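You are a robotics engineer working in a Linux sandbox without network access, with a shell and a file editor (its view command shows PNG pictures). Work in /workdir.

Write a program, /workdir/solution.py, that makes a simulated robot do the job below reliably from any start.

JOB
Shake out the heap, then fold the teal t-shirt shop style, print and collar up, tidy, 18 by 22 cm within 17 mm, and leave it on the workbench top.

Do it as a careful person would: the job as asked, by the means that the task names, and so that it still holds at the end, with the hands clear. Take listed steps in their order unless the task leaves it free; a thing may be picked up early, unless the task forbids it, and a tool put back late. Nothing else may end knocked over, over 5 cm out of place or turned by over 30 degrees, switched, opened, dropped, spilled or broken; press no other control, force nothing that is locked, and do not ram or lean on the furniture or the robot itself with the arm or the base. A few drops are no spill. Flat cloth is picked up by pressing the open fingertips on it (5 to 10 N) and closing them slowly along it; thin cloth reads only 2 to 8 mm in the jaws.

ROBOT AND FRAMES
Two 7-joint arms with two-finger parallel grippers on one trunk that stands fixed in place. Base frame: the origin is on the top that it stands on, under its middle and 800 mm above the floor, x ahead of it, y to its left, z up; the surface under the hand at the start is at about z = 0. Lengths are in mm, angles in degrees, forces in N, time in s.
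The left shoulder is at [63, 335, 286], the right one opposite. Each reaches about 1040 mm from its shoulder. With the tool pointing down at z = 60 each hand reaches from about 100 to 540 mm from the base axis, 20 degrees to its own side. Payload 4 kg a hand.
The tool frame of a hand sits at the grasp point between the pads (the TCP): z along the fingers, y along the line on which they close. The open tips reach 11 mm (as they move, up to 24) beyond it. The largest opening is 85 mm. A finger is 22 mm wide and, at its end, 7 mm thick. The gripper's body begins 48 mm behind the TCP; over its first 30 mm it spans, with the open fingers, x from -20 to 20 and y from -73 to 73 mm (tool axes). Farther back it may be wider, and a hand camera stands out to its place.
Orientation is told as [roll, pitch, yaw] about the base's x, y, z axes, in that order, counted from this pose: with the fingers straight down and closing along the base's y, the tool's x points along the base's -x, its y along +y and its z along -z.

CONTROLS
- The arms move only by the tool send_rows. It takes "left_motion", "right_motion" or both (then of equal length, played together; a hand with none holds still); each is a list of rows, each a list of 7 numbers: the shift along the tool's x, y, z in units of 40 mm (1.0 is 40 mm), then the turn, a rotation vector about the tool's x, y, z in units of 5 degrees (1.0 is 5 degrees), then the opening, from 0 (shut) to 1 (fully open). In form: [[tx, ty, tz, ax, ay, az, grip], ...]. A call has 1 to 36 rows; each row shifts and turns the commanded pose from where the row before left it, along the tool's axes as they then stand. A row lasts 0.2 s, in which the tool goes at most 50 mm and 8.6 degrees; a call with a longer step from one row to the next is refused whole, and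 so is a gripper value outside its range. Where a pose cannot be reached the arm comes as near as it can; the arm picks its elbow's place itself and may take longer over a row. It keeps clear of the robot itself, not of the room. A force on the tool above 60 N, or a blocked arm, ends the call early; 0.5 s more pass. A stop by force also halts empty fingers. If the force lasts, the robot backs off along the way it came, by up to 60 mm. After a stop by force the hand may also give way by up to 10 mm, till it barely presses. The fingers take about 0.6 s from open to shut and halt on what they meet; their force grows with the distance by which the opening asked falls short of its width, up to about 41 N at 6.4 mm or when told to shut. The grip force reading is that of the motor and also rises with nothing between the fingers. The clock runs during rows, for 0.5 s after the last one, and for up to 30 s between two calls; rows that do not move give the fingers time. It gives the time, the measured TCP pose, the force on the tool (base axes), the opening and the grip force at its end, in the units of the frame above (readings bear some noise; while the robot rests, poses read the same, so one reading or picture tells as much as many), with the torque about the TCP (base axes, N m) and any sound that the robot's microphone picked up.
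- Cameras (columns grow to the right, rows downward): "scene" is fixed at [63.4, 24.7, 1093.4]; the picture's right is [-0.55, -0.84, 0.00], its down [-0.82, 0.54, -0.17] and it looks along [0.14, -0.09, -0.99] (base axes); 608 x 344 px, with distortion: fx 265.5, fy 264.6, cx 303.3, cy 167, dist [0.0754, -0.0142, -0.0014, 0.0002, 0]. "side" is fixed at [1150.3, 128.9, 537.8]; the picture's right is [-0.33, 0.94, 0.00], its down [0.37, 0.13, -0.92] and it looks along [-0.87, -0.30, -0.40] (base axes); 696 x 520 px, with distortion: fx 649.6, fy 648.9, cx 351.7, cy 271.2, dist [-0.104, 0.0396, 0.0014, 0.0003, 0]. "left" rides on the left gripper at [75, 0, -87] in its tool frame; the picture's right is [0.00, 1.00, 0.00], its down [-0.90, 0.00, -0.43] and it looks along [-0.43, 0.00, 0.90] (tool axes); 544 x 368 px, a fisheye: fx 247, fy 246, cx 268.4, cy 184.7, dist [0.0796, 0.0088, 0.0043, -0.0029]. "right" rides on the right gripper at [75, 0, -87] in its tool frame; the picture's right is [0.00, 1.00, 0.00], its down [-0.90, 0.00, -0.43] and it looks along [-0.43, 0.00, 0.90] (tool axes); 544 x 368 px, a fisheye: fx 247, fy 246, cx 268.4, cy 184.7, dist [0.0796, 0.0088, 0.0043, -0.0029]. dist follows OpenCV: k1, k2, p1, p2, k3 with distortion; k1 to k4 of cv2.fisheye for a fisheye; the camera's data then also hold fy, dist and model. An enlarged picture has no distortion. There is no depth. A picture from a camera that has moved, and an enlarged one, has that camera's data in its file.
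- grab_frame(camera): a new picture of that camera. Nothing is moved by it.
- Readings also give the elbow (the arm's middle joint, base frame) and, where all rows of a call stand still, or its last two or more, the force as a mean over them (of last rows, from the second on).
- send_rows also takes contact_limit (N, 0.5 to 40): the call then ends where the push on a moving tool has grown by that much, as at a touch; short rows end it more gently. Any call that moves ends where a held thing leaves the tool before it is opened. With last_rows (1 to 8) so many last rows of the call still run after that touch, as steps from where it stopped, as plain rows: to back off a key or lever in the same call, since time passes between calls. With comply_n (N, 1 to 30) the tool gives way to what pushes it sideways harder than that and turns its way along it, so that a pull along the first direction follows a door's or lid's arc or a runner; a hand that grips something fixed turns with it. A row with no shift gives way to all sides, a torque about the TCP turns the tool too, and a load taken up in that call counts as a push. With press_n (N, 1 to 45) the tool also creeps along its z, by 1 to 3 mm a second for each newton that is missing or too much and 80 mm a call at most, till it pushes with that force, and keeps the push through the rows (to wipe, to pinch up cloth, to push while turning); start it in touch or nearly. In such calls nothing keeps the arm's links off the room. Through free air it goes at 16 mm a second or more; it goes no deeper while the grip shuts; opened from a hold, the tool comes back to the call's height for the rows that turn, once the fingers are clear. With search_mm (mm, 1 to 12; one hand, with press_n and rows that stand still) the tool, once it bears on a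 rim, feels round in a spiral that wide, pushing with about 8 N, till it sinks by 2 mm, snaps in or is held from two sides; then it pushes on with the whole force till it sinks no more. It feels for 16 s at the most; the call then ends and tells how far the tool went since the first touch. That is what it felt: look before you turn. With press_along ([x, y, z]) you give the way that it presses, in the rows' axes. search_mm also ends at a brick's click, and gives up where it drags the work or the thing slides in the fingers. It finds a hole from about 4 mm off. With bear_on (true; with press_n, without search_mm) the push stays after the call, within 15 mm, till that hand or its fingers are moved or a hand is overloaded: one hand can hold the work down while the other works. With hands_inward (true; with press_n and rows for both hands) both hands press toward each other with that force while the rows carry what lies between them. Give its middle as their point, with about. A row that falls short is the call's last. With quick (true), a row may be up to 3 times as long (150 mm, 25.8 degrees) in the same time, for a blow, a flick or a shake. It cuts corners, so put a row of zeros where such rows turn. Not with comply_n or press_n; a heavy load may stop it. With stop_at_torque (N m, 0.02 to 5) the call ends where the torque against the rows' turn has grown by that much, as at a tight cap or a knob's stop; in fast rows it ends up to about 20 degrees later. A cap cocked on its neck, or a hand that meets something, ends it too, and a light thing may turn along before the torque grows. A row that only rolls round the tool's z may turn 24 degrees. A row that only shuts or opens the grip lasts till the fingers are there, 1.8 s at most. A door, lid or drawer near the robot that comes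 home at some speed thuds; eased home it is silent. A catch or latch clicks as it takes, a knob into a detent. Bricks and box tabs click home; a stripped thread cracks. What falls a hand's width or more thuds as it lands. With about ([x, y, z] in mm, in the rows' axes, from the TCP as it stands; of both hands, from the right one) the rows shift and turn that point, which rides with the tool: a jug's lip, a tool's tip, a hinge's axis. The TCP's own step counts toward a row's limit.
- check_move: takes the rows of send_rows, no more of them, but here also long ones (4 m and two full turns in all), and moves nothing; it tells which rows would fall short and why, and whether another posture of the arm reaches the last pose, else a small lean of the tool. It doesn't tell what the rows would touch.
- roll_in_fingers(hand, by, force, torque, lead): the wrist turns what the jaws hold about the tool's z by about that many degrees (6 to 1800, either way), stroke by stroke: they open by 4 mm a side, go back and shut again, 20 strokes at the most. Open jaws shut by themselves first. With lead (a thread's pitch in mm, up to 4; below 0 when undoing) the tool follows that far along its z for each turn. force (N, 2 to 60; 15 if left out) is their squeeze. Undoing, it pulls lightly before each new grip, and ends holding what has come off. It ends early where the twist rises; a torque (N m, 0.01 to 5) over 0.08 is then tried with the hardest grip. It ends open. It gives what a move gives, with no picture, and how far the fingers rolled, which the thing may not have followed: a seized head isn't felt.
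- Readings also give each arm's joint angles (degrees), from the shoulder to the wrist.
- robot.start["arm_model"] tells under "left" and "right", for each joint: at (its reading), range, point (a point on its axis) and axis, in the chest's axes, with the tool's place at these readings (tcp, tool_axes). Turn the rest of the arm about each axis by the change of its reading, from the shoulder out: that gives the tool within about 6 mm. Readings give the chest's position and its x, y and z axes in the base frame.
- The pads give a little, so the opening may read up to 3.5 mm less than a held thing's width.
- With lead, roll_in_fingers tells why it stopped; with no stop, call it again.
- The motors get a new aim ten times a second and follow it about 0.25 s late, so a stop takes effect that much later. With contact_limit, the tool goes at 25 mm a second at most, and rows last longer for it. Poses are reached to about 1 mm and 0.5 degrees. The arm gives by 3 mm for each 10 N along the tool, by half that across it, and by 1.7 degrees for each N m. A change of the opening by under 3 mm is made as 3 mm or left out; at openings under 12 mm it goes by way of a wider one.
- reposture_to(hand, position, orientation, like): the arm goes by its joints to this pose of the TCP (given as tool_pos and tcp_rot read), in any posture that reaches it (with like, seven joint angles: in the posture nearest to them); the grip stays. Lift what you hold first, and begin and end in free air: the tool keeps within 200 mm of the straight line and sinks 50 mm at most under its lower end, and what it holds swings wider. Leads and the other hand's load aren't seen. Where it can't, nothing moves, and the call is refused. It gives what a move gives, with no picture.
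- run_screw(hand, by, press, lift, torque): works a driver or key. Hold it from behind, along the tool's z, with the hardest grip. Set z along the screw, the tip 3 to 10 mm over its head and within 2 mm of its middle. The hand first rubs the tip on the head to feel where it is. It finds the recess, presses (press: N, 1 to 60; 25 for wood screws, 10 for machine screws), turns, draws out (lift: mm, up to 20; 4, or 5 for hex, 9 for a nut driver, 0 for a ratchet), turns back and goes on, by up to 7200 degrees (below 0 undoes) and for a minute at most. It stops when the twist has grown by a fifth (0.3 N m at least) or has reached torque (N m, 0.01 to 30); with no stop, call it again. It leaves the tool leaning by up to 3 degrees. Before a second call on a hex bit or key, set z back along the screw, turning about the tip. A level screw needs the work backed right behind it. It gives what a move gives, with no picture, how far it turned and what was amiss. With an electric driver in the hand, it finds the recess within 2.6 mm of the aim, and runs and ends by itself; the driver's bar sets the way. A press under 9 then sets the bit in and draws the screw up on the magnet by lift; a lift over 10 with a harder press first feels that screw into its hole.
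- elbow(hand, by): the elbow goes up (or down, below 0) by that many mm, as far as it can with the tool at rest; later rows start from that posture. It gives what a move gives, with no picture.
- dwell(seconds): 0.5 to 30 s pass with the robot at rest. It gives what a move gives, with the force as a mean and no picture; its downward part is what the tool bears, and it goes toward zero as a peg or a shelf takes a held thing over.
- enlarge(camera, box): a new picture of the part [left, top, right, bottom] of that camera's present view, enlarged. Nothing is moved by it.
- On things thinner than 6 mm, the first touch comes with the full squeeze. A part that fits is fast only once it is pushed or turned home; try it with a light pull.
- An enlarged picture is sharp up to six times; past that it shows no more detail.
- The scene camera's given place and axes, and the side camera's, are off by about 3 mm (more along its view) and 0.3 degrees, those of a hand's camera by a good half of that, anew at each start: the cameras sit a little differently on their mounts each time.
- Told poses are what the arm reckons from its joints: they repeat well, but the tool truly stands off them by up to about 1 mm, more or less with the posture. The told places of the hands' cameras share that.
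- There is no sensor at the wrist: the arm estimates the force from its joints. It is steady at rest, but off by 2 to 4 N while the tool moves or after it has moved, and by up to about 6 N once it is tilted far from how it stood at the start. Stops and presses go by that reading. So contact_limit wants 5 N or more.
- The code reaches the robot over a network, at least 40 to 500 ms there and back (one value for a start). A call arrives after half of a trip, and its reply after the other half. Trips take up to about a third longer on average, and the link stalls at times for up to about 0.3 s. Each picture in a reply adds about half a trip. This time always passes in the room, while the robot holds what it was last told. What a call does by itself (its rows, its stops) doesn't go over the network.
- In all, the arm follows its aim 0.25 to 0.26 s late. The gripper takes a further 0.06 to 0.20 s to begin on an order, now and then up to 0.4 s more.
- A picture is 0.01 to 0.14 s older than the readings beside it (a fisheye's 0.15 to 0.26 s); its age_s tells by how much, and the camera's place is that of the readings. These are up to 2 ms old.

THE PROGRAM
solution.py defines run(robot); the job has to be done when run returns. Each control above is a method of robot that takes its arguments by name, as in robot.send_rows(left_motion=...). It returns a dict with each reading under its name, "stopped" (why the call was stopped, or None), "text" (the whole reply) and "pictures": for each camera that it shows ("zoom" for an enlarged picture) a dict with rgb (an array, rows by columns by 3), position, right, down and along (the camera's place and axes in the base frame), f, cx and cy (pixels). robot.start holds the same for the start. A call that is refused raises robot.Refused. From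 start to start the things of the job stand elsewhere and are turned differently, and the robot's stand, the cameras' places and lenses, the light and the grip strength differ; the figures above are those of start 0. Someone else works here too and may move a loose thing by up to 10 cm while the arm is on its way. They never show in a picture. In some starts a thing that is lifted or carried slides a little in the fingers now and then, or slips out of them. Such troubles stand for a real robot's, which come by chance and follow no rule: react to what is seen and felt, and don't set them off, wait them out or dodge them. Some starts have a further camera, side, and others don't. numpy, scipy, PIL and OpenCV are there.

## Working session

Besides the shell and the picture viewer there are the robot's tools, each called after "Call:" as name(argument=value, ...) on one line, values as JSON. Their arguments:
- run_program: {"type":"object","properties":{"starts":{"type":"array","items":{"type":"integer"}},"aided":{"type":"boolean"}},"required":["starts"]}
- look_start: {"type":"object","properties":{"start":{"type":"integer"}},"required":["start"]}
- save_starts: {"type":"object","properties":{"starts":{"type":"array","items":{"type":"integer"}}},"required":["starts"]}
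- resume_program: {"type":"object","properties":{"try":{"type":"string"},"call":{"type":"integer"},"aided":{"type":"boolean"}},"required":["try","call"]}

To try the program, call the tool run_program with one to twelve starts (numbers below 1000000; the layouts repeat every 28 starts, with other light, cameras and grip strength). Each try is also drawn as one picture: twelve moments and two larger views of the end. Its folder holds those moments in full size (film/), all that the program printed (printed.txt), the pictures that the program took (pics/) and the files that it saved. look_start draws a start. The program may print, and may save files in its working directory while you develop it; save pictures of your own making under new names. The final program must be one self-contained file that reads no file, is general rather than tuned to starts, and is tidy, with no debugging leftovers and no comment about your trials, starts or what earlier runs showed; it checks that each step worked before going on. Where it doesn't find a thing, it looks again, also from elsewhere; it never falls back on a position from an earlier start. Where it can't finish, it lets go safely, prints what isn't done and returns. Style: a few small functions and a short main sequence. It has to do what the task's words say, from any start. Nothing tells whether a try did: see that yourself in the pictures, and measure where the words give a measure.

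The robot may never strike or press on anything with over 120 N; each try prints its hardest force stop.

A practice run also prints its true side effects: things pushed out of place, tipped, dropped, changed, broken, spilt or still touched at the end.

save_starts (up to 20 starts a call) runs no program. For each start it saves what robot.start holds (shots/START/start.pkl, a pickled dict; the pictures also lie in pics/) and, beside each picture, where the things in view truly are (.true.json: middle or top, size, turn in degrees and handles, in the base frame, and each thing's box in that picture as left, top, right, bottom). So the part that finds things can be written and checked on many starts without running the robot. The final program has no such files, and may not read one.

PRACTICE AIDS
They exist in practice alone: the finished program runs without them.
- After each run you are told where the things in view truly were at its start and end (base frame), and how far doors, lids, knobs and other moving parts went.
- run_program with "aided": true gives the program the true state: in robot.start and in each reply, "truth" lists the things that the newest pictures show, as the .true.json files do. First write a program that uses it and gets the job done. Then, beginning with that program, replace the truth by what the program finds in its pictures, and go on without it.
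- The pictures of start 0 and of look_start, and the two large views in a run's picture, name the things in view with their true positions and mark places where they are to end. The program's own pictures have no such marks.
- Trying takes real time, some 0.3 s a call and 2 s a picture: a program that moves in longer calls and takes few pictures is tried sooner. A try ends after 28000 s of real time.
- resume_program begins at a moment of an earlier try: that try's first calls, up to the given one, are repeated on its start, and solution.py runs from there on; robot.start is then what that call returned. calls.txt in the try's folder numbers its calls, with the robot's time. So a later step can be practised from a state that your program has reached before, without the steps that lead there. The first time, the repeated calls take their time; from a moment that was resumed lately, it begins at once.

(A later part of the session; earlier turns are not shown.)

```bash
cd /workdir; wc -l dev/*.py | tail -60; cat dev/build.sh
```

```text
    11 dev/m1.py
   137 dev/main.py
   110 dev/mock.py
    13 dev/mont.py
   276 dev/motion.py
   156 dev/motion_old.py
    81 dev/paths.py
   280 dev/plan.py
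   143 dev/shirt.py
    16 dev/short.py
    28 dev/sights.py
     7 dev/sub.py
    22 dev/t1.py
     9 dev/t10.py
    27 dev/t11.py
    12 dev/t12.py
    19 dev/t13.py
    11 dev/t14.py
    45 dev/t15.py
    11 dev/t16.py
    17 dev/t17.py
    17 dev/t18.py
    18 dev/t19.py
    18 dev/t2.py
     7 dev/t20.py
    10 dev/t21.py
    18 dev/t22.py
     5 dev/t23.py
    16 dev/t24.py
    10 dev/t25.py
     6 dev/t26.py
    17 dev/t27.py
    17 dev/t28.py
     6 dev/t29.py
    23 dev/t3.py
     7 dev/t30.py
    19 dev/t31.py
    20 dev/t32.py
    18 dev/t33.py
    26 dev/t34.py
    10 dev/t35.py
    18 dev/t4.py
    24 dev/t5.py
    22 dev/t6.py
    28 dev/t7.py
    27 dev/t8.py
    23 dev/t9.py
    13 dev/tools.py
   171 dev/vision.py
     1 dev/x0.py
    17 dev/x1.py
    78 dev/x2.py
    10 dev/x3.py
     3 dev/x4.py
    10 dev/x5.py
    18 dev/x6.py
    24 dev/x7.py
    15 dev/x8.py
     3 dev/x9.py
  2807 total
#!/bin/sh
cd /workdir/dev
if [ "$1" = final ]; then cat motion.py vision.py shirt.py paths.py plan.py act.py main.py | grep -v '^ *note(\|instrument(robot)' > ../solution.py
else cat motion.py vision.py shirt.py paths.py plan.py act.py main.py log.py $1 > ../solution.py; fi
```

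```bash
cd /workdir; cat dev/motion.py dev/vision.py
```

```text
"""Shakes out a t-shirt, lays it flat on its print, and folds it shop style.

Lengths are in mm and angles in degrees, in the robot's base frame. A "frame" (x, y, angle)
places the shirt's own coordinates on the bench: origin at the back of the neck, y toward the collar.
"""
import contextlib
import itertools

import cv2
import numpy as np
from scipy.optimize import least_squares
from scipy.spatial.transform import Rotation

HANDS = ("left", "right")
UPPER_ARM, FOREARM, WRIST_TO_TIP = 421.0, 314.0, 333.5
TIP = 24.0                # shut fingertips beyond the TCP
OPEN, PINCH = 85.0, 44.0    # the largest opening, and the one that a pinch begins with
DOWN = np.diag([-1.0, 1.0, -1.0])
UP = np.array([0.0, 0.0, 1.0])
MAST = np.array([(0.0, 0, 0), (0, 0, 90), (-141, 0, 1000)])    # the camera's mast


class Trouble(Exception):
    """A step did not work; the shirt is put down and looked at again."""


class Unfinished(Exception):
    """The job cannot be finished."""


# ---------------------------------------------------------------- geometry

def norm(v):
    return np.linalg.norm(v, axis=-1)


def unit(v):
    return np.asarray(v, float) / np.maximum(norm(v), 1e-9)[..., None]


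def heading(v):
    return np.degrees(np.arctan2(v[..., 1], v[..., 0]))


def toward(angle):
    return np.stack([np.cos(np.radians(angle)), np.sin(np.radians(angle))], -1)


def across(v):
    return np.stack([-v[..., 1], v[..., 0]], -1)


def between(a, b):
    return np.degrees(np.arccos(np.clip((unit(a) * unit(b)).sum(-1), -1, 1)))


def wrap(angle, period=360):
    return (angle + period / 2) % period - period / 2


def over(value):
    return np.maximum(value, 0)


def at(xy, z):
    xy = np.asarray(xy, float)[..., :2]
    return np.concatenate([xy, np.broadcast_to(z, xy.shape[:-1])[..., None]], -1)


def gap(point, a, b):
    """Distance, seen from above, of a point from the stretch between a and b."""
    way, offset = b[..., :2] - a[..., :2], point[..., :2] - a[..., :2]
    share = np.clip((offset * way).sum(-1) / ((way * way).sum(-1) + 1e-9), 0, 1)
    return norm(offset - share[..., None] * way)


def apart(a, b):
    """The least distance between two chains of straight links, each given by its joints."""
    def dot(p, q):
        return np.einsum("i...,i...", p, q)

    a, b = (np.moveaxis(np.array(chain, np.float32, ndmin=max(a.ndim, b.ndim)), (-2, -1), (0, 1)).copy() for chain in (a, b))
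    least = np.inf
    for (p, u), (q, v) in itertools.product(zip(a, np.diff(a, axis=0)), zip(b, np.diff(b, axis=0))):
        w, s = p - q, 0.5
        uu, vv, uv, uw, vw = dot(u, u) + 1e-3, dot(v, v) + 1e-3, dot(u, v), dot(u, w), dot(v, w)
        for _ in range(3):
            t = np.clip((vw + s * uv) / vv, 0, 1)
            s = np.clip((t * uv - uw) / uu, 0, 1)
        nearest = w + s * u - t * v
        least = np.minimum(least, dot(nearest, nearest))
    return np.sqrt(least)


def place(frame, points):
    """Points given in a frame (or in many frames), in the base frame; a height is kept."""
    points = np.asarray(points, float)
    x_axis = toward(frame[..., None, 2])
    xy = frame[..., None, :2] + points[:, :1] * x_axis + points[:, 1:2] * across(x_axis)
    return at(xy, points[:, 2]) if points.shape[1] == 3 else xy


def within(frame, points):
    """Base-frame points in a frame's own coordinates."""
    return (np.asarray(points)[..., :2] - frame[:2]) @ toward(frame[2] + np.array([0, 90])).T


def along(polygon, spacing):
    """Evenly spaced points on a closed polygon."""
    return np.vstack([np.linspace(a, b, int(np.ceil(norm(b - a) / spacing)), endpoint=False)
                      for a, b in zip(polygon, np.roll(polygon, -1, 0))])


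# ---------------------------------------------------------------- arms

def pose(tip, yaw, lean=(0, 0), opening=0):
    """Fingertip place, yaw, the way the fingers lean (degrees, as a level vector), opening."""
    p = np.zeros((*np.broadcast_shapes(np.shape(tip)[:-1], np.shape(yaw), np.shape(lean)[:-1]), 7))
    p[..., :3], p[..., 3], p[..., 4:6], p[..., 6] = tip, yaw, lean, opening
    return p


def axes_of(p):
    lean = Rotation.from_rotvec([p[5], -p[4], 0], degrees=True)
    return (lean * Rotation.from_euler("z", p[3], degrees=True)).as_matrix() @ DOWN


def finger_axis(lean):
    angle = np.radians(norm(lean))
    return at(unit(lean) * np.sin(angle)[..., None], -np.cos(angle))


def arm_links(shoulder, tip, lean):
    """An elbow-up arm's joints (palm, wrist, elbow, shoulder) and its strain, 0 where the pose is comfortable."""
    axis = finger_axis(lean)
    wrist = tip - WRIST_TO_TIP * axis
    span, ahead = norm(wrist - shoulder), unit(wrist - shoulder)
    forward = np.clip((UPPER_ARM ** 2 + span ** 2 - FOREARM ** 2) / (2 * span), -UPPER_ARM, UPPER_ARM)
    upward = np.sqrt(UPPER_ARM ** 2 - forward ** 2)
    elbow = shoulder + ahead * forward[..., None] + unit(UP - ahead[..., 2:] * ahead) * upward[..., None]
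    outward = unit((tip - shoulder)[..., :2])
    elbow_out, wrist_out = (((joint - shoulder)[..., :2] * outward).sum(-1) for joint in (elbow, wrist))
    links = np.stack(np.broadcast_arrays(tip - 100 * axis, wrist, elbow, shoulder), -2)
    return links, (over(span - 712) + over(275 - span) + over(200 - wrist_out) + over(35 - elbow_out)
                   + 5 * over(between(wrist - elbow, axis) - 109) + over(105 - apart(links, MAST)))


class Arms:
    def __init__(self, robot):
        self.robot = robot
        self.reading = dict(robot.start)
        model = robot.start["arm_model"]
        self.shoulder = {h: at(model[h]["point"][0], 0) + robot.start["chest position"] for h in HANDS}
        self.base_sign = {h: np.sign(model[h]["axis"][0][2]) for h in HANDS}
        self.wrist_sign = {h: np.sign(np.dot(model[h]["axis"][6], model[h]["tool_axes"][2])) for h in HANDS}
        self.opening = {h: min(self.width(h), OPEN) for h in HANDS}

    def width(self, hand):
        return self.reading[hand + "_gripper_width"]

    def holds(self, hand):
        return self.opening[hand] < 10 and self.width(hand) > 1.2

    def tool(self, hand):
        turn = Rotation.from_euler("xyz", self.reading[hand + "_tcp_rot"], degrees=True)
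        return np.array(self.reading[hand + "_tool_pos"], float), turn.as_matrix() @ DOWN

    def wrist(self, hand):
        tcp, axes = self.tool(hand)
        return tcp - (WRIST_TO_TIP - TIP) * axes[:, 2]

    def bearing(self, hand, xy):
        return heading(np.asarray(xy)[..., :2] - self.shoulder[hand][:2])

    def yaw_range(self, hand, links, lean):
        """The lowest and highest yaw that keep the last joint clear of its ends, however the elbow stands."""
        forearm, axis = links[..., 1, :] - links[..., 2, :], finger_axis(lean)
        bend = forearm - axis * (forearm * axis).sum(-1, keepdims=True)
        middle = self.bearing(hand, links[..., 0, :]) + 180
        skew = wrap(heading(bend + axis * bend[..., 2:] / (1 - axis[..., 2:])) - middle, 180)
        return middle + over(skew) - 150, middle - over(-skew) + 150

    def now(self, hand):
        tcp, axes = self.tool(hand)
        lean = unit(axes[:2, 2]) * between(axes[:, 2], -UP)
        upright = Rotation.from_rotvec([-lean[1], lean[0], 0], degrees=True).as_matrix() @ axes
        by_joint = self.bearing(hand, tcp) + 180 - self.wrist_sign[hand] * self.reading[hand + "_joint angles"][6]
        yaw = by_joint + wrap(heading(-upright[:, 0]) - by_joint)
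        return pose(tcp + TIP * axes[:, 2], yaw, lean, self.opening[hand])

    def bodies(self):
        """The robot and its mast as spheres (x, y, z, radius)."""
        links = [((0, 0, 0), (0, 0, 45), 52), ((35, 0, 90), (-75, 0, 90), 34), (*MAST[1:], 24)]
        for hand in HANDS:
            shoulder, elbow, wrist = self.shoulder[hand], self.reading[hand + "_elbow"], self.wrist(hand)
            links += [(at(shoulder, 0), shoulder, 56), (shoulder, elbow, 66), (elbow, wrist, 66),
                      (wrist, self.tool(hand)[0], 72)]
        return np.array([[*p, radius] for a, b, radius in links for p in np.linspace(a, b, 24)])

    def reach(self, hand, tip, yaw=None, lean=(0, 0), opening=None):
        """The pose at a tip, leaning as near to the wish as the arm's reach allows."""
        tip, extra = np.asarray(tip, float), np.arange(-45, 71, 2.5)
        leans = np.asarray(lean) + extra[:, None] * toward(self.bearing(hand, tip))
        links, strain = arm_links(self.shoulder[hand], tip, leans)
        best = np.argmin(10 * strain + np.abs(extra) + 100 * over(norm(leans) - 38 - tip[2] / 4))
        yaw = np.clip(self.now(hand)[3] if yaw is None else yaw, *self.yaw_range(hand, links[best], leans[best]))
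        return pose(tip, yaw, leans[best], self.opening[hand] if opening is None else opening)

    def send(self, rows, **options):
        self.reading.update(self.robot.send_rows(**{h + "_motion": r for h, r in rows.items()}, **options))
        return self.reading["stopped"]

    def rows(self, hand, poses):
        tcp, axes = self.tool(hand)
        rows = []
        for p in poses:
            new_axes = axes_of(p)
            new_tcp = p[:3] - TIP * new_axes[:, 2]
            turn = Rotation.from_matrix(axes.T @ new_axes).as_rotvec(degrees=True)
            rows.append([*(axes.T @ (new_tcp - tcp) / 40), *(turn / 5), p[6] / OPEN])
            tcp, axes = new_tcp, new_axes
        return np.array(rows).tolist()

    def follow(self, ways, step=44.0, **options):
        """Takes each hand through its list of poses, all hands in time with each other."""
        ways = {h: np.array([self.now(h), *way]) for h, way in ways.items()}
        legs = np.diff(list(ways.values()), axis=1)
        counts = np.maximum(norm(legs[..., :3]) / step, norm(legs[..., 3:6]) / 7).max(0).astype(int) + 1
        paths = {h: np.vstack([np.linspace(way[i], way[i + 1], count + 1)[1:] for i, count in enumerate(counts)])
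                 for h, way in ways.items()}
        bearings = [self.bearing(h, path[:, :3] - WRIST_TO_TIP * finger_axis(path[:, 4:6])) for h, path in paths.items()]
        sweeps = np.append(0, np.abs(wrap(np.diff(bearings))).max(0, initial=0))
        shares = np.cumsum(np.maximum(sweeps / 40, 1 / 35))    # the elbows lag in a sweep, so long ones are split
        calls = np.ceil(shares / shares[-1] * np.ceil(shares[-1]) - 1e-6)
        for call in np.unique(calls):
            if sweeps[calls == call].sum() > 12:
                self.raise_elbows()
            parts = {h: path[calls == call] for h, path in paths.items()}
            self.opening.update({h: part[-1][6] for h, part in parts.items()})
            stopped = self.send({h: self.rows(h, part) for h, part in parts.items()}, **options)
            if stopped and "contact_limit" in options:
                return True
            if stopped or any(norm(self.now(h)[:3] - part[-1][:3]) > 30 for h, part in parts.items()):
                raise Trouble(stopped or "a hand fell short of its aim")
        return False

    def raise_elbows(self):
        for hand in HANDS:
            sideways = across(toward(self.bearing(hand, self.wrist(hand))))
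            if abs((self.reading[hand + "_elbow"] - self.shoulder[hand])[:2] @ sideways) > 70:
                self.reading.update(self.robot.elbow(hand=hand, by=200))

    def swing(self, hand, p):
        """Takes an empty hand to a pose by its joints, elbow up. Tells whether it got there."""
        shoulder, axes = self.shoulder[hand], axes_of(p)
        _, wrist, elbow, _ = arm_links(shoulder, p[:3], p[4:6])[0]
        bearing = self.bearing(hand, wrist)
        like = [self.base_sign[hand] * bearing, between(elbow - shoulder, UP), 0,
                between(elbow - shoulder, wrist - elbow), 0, between(wrist - elbow, axes[:, 2]),
                self.wrist_sign[hand] * wrap(bearing + 180 - p[3])]
        try:
            self.reading.update(self.robot.reposture_to(
                hand=hand, position=(p[:3] - TIP * axes[:, 2]).tolist(), like=np.array(like).tolist(),
                orientation=Rotation.from_matrix(axes @ DOWN).as_euler("xyz", degrees=True).tolist()))
        except self.robot.Refused:
            return False
        return norm(self.now(hand)[:3] - p[:3]) < 30

    def circle(self, hand, goal):
        """Takes an empty hand to a pose on a way round its own base."""
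        shoulder, ends = self.shoulder[hand][:2], np.array([self.now(hand), goal])
        way = np.linspace(*ends, 5)
        way[:, :2] = shoulder + (np.linspace(*norm(ends[:, :2] - shoulder), 5)[:, None]
                                 * toward(np.linspace(*self.bearing(hand, ends), 5)))
        for p in way[1:]:
            self.follow({hand: [self.reach(hand, p[:3], p[3], p[4:6])]})


# ---------------------------------------------------------------- pictures

def project(picture, points):
    """Pixels of base-frame points in a picture; -1 for points that it cannot show."""
    local = (points - picture["position"]) @ np.array([picture["right"], picture["down"], picture["along"]]).T
    depth = np.maximum(local[..., 2], 1e-6)
    x, y = local[..., 0] / depth, local[..., 1] / depth
    r2 = x * x + y * y
    k = picture.get("dist")
    if picture.get("model") == "fisheye":
        angle = np.arctan(np.sqrt(r2))
        scale = angle * np.polyval([*k[3::-1], 1], angle ** 2) / np.sqrt(r2 + 1e-12)
        x, y = x * scale, y * scale
    elif k is not None:
        scale = np.polyval([k[4], k[1], k[0], 1], r2)
        x, y = (x * scale + 2 * k[2] * x * y + k[3] * (r2 + 2 * x * x),
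                y * scale + k[2] * (r2 + 2 * y * y) + 2 * k[3] * x * y)
    pixels = np.stack([picture["cx"] + picture["f"] * x, picture["cy"] + picture.get("fy", picture["f"]) * y], -1)
    return np.where((r2 < 3.0)[..., None], pixels, -1)


class Grid:
    """A square of the bench plane as an image: columns along x, rows along y."""

    def __init__(self, middle, size, cell):
        self.origin, self.cell, self.count = np.asarray(middle[:2], float) - size / 2, cell, int(size / cell)
        self.xy = self.place(np.stack(np.meshgrid(np.arange(self.count), np.arange(self.count)), -1))

    def place(self, cells):
        return self.origin + cells * self.cell

    def cells(self, xy):
        return (np.asarray(xy)[..., :2] - self.origin) / self.cell

    def read(self, image, xy):
        cells = np.clip(np.rint(self.cells(xy)).astype(int), 0, self.count - 1)
        return image[cells[..., 1], cells[..., 0]]

    def warp(self, picture, image, height=0.0):
        pixels = project(picture, at(self.xy, height)).astype(np.float32)
        return cv2.remap(image, pixels, None, cv2.INTER_LINEAR)


def grow(mask, cells):
    """Dilates a mask, or erodes it where cells is below zero."""
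    disc = cv2.getStructuringElement(cv2.MORPH_ELLIPSE, (2 * abs(cells) + 1,) * 2)
    return (cv2.dilate if cells > 0 else cv2.erode)(mask.astype(np.uint8), disc) > 0


def bridge(mask, cells):
    """Closes a mask's narrow gaps, or takes its narrow parts away where cells is below zero."""
    return grow(grow(mask, cells), -cells)


def largest_part(mask):
    """The largest connected part of a mask, with its holes filled."""
    contours = cv2.findContours(mask.astype(np.uint8), cv2.RETR_EXTERNAL, cv2.CHAIN_APPROX_NONE)[0]
    part = np.zeros(mask.shape, np.uint8)
    if contours:
        cv2.drawContours(part, [max(contours, key=cv2.contourArea)], -1, 1, -1)
    return part > 0


def rooted(mask, seeds, share=0.3):
    """The connected parts of a mask that hold some seeds, at least a share of what the best part holds."""
    labels = cv2.connectedComponents(mask.astype(np.uint8), connectivity=4)[1]
    roots = np.bincount(labels[seeds & mask], minlength=labels.max() + 1)
    return (roots > share * roots.max())[labels]


def convex(mask):
    hull = np.zeros(mask.shape, np.uint8)
    if mask.any():
        cv2.fillConvexPoly(hull, cv2.convexHull(cv2.findNonZero(mask.astype(np.uint8))), 1)
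    return hull > 0


def depth_in(mask):
    """Distance in cells from a mask's edge: above zero inside it, below zero outside."""
    inside, outside = (cv2.distanceTransform(m.astype(np.uint8), cv2.DIST_L2, 5) for m in (mask, ~mask))
    return np.where(mask, inside - 0.5, 0.5 - outside)


def is_teal(rgb):
    red, green, blue = np.moveaxis(rgb.astype(np.float32), -1, 0)
    return (green - red > 0.12 * (green + red) + 4) & (np.abs(green - blue) < 0.14 * (green + blue) + 2)


def clear_pixels(picture, bodies):
    """Where a picture shows the room, not the robot (given as spheres) or the lens's rim."""
    rows, columns = picture["rgb"].shape[:2]
    clear = np.zeros((rows, columns), np.uint8)
    clear[2:-2, 2:-2] = 1
    depths = (bodies[:, :3] - picture["position"]) @ picture["along"]
    for (column, row), depth, radius in zip(project(picture, bodies[:, :3]), depths, bodies[:, 3]):
        if depth > 130 and (column, row) != (-1, -1):
            cv2.circle(clear, (int(column), int(row)), int(picture["f"] * radius / depth), 0, -1)
    if picture.get("model") == "fisheye":
        row, column = np.mgrid[:rows, :columns]
        right, down = (column - picture["cx"]) / picture["f"], (row - picture["cy"]) / picture["f"]
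        fingers = (down > 0.1) & ((np.abs(right) > 0.28) | (down > 0.52))
        clear[fingers | (np.hypot(right, down) > 1.15)] = 0
    return clear


class View:
    """Some pictures of the same moment, and the robot's body as it stood then."""

    def __init__(self, pictures, bodies):
        self.pictures = [(p, clear_pixels(p, bodies)) for p in pictures]

    def layers(self, grid, height=0.0):
        """Each picture on a grid: its colours, where they count, and whether a hand's camera took it."""
        for picture, clear in self.pictures:
            yield (grid.warp(picture, picture["rgb"], height), grid.warp(picture, clear, height) > 0,
                   picture.get("model") == "fisheye")


class Bench:
    """The map of the bench. Every picture votes on each cell that it shows.

    It tells how far a place is from the top's rim (inland), from any thing (free) and from both (room),
    and how far inside the space over the top and the open floor beside it (aloft).
    """

    def __init__(self):
        self.grid = Grid((200, 0), 2400, 6)
        self.bare, self.plain = np.zeros((2, self.grid.count, self.grid.count))
        self.maps = dict.fromkeys(("inland", "free", "room", "aloft"), self.bare - 100)

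    def read(self, name, xy):
        return self.grid.read(self.maps[name], xy)

    def spots(self, room, every=3):
        spots = self.grid.xy[::every, ::every].reshape(-1, 2)
        return spots[self.read("room", spots) > room]

    def find_cloth(self, view):
        """The middle of the largest teal patch, or None."""
        teal = np.any([is_teal(rgb) for rgb, _, _ in view.layers(self.grid, 20)], 0)
        patch = largest_part(bridge(teal, -2))
        return self.grid.xy[patch].mean(0) if patch.sum() * self.grid.cell ** 2 > 8000 else None

    def add(self, view, cloth_middle):
        for rgb, seen, close in view.layers(self.grid):
            cloth = largest_part(is_teal(rgb) & (norm(self.grid.xy - cloth_middle) < 330))
            colour = np.log(cv2.GaussianBlur(rgb.astype(np.float32), (0, 0), 0.8) + 8)
            light, tint = colour.mean(-1), colour - colour.mean(-1, keepdims=True)
            slope = np.hypot(*(cv2.Sobel(light, -1, *d) for d in ((1, 0), (0, 1)))) / 8
            seen, cloth = grow(seen, -2), grow(cloth, 3)
            smooth = seen & (slope < 0.025) & ~cloth
            known = self.maps["room"] > 40
            seeds = smooth & (known if known.any() else grow(cloth, 10))
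            if seeds.sum() < 150:
                continue
            alike = (norm(tint - np.median(tint[seeds], 0)) < 0.08) & (np.abs(light - np.median(light[seeds])) < 0.42)
            bare = grow(rooted(bridge(smooth & alike, -2), seeds, 0.01 if known.any() else 0.3), 1)
            votes = np.select([bare, ~seen, cloth, grow(cloth, 5)], [1, 0, 0.2, -0.1], -0.45)
            self.bare = np.clip(self.bare + votes * (1 if close else 0.3), -2, 2)
            self.plain += seen * np.where(slope < 0.04, 1, -1.5)
            self.measure()

    def measure(self):
        top = bridge(self.bare > 0, 3)
        hull = convex(largest_part(top))
        air = grow(grow(cv2.blur(np.float32(self.plain > 0), (13, 13)) > 0.7, -14), 19) & ~grow(hull, -3)
        space = largest_part(rooted(hull | bridge(air, -6), hull))
        masks = {"inland": hull, "free": space & (top | air), "room": top & hull, "aloft": space}
        self.maps = {name: depth_in(mask) * self.grid.cell for name, mask in masks.items()}
```

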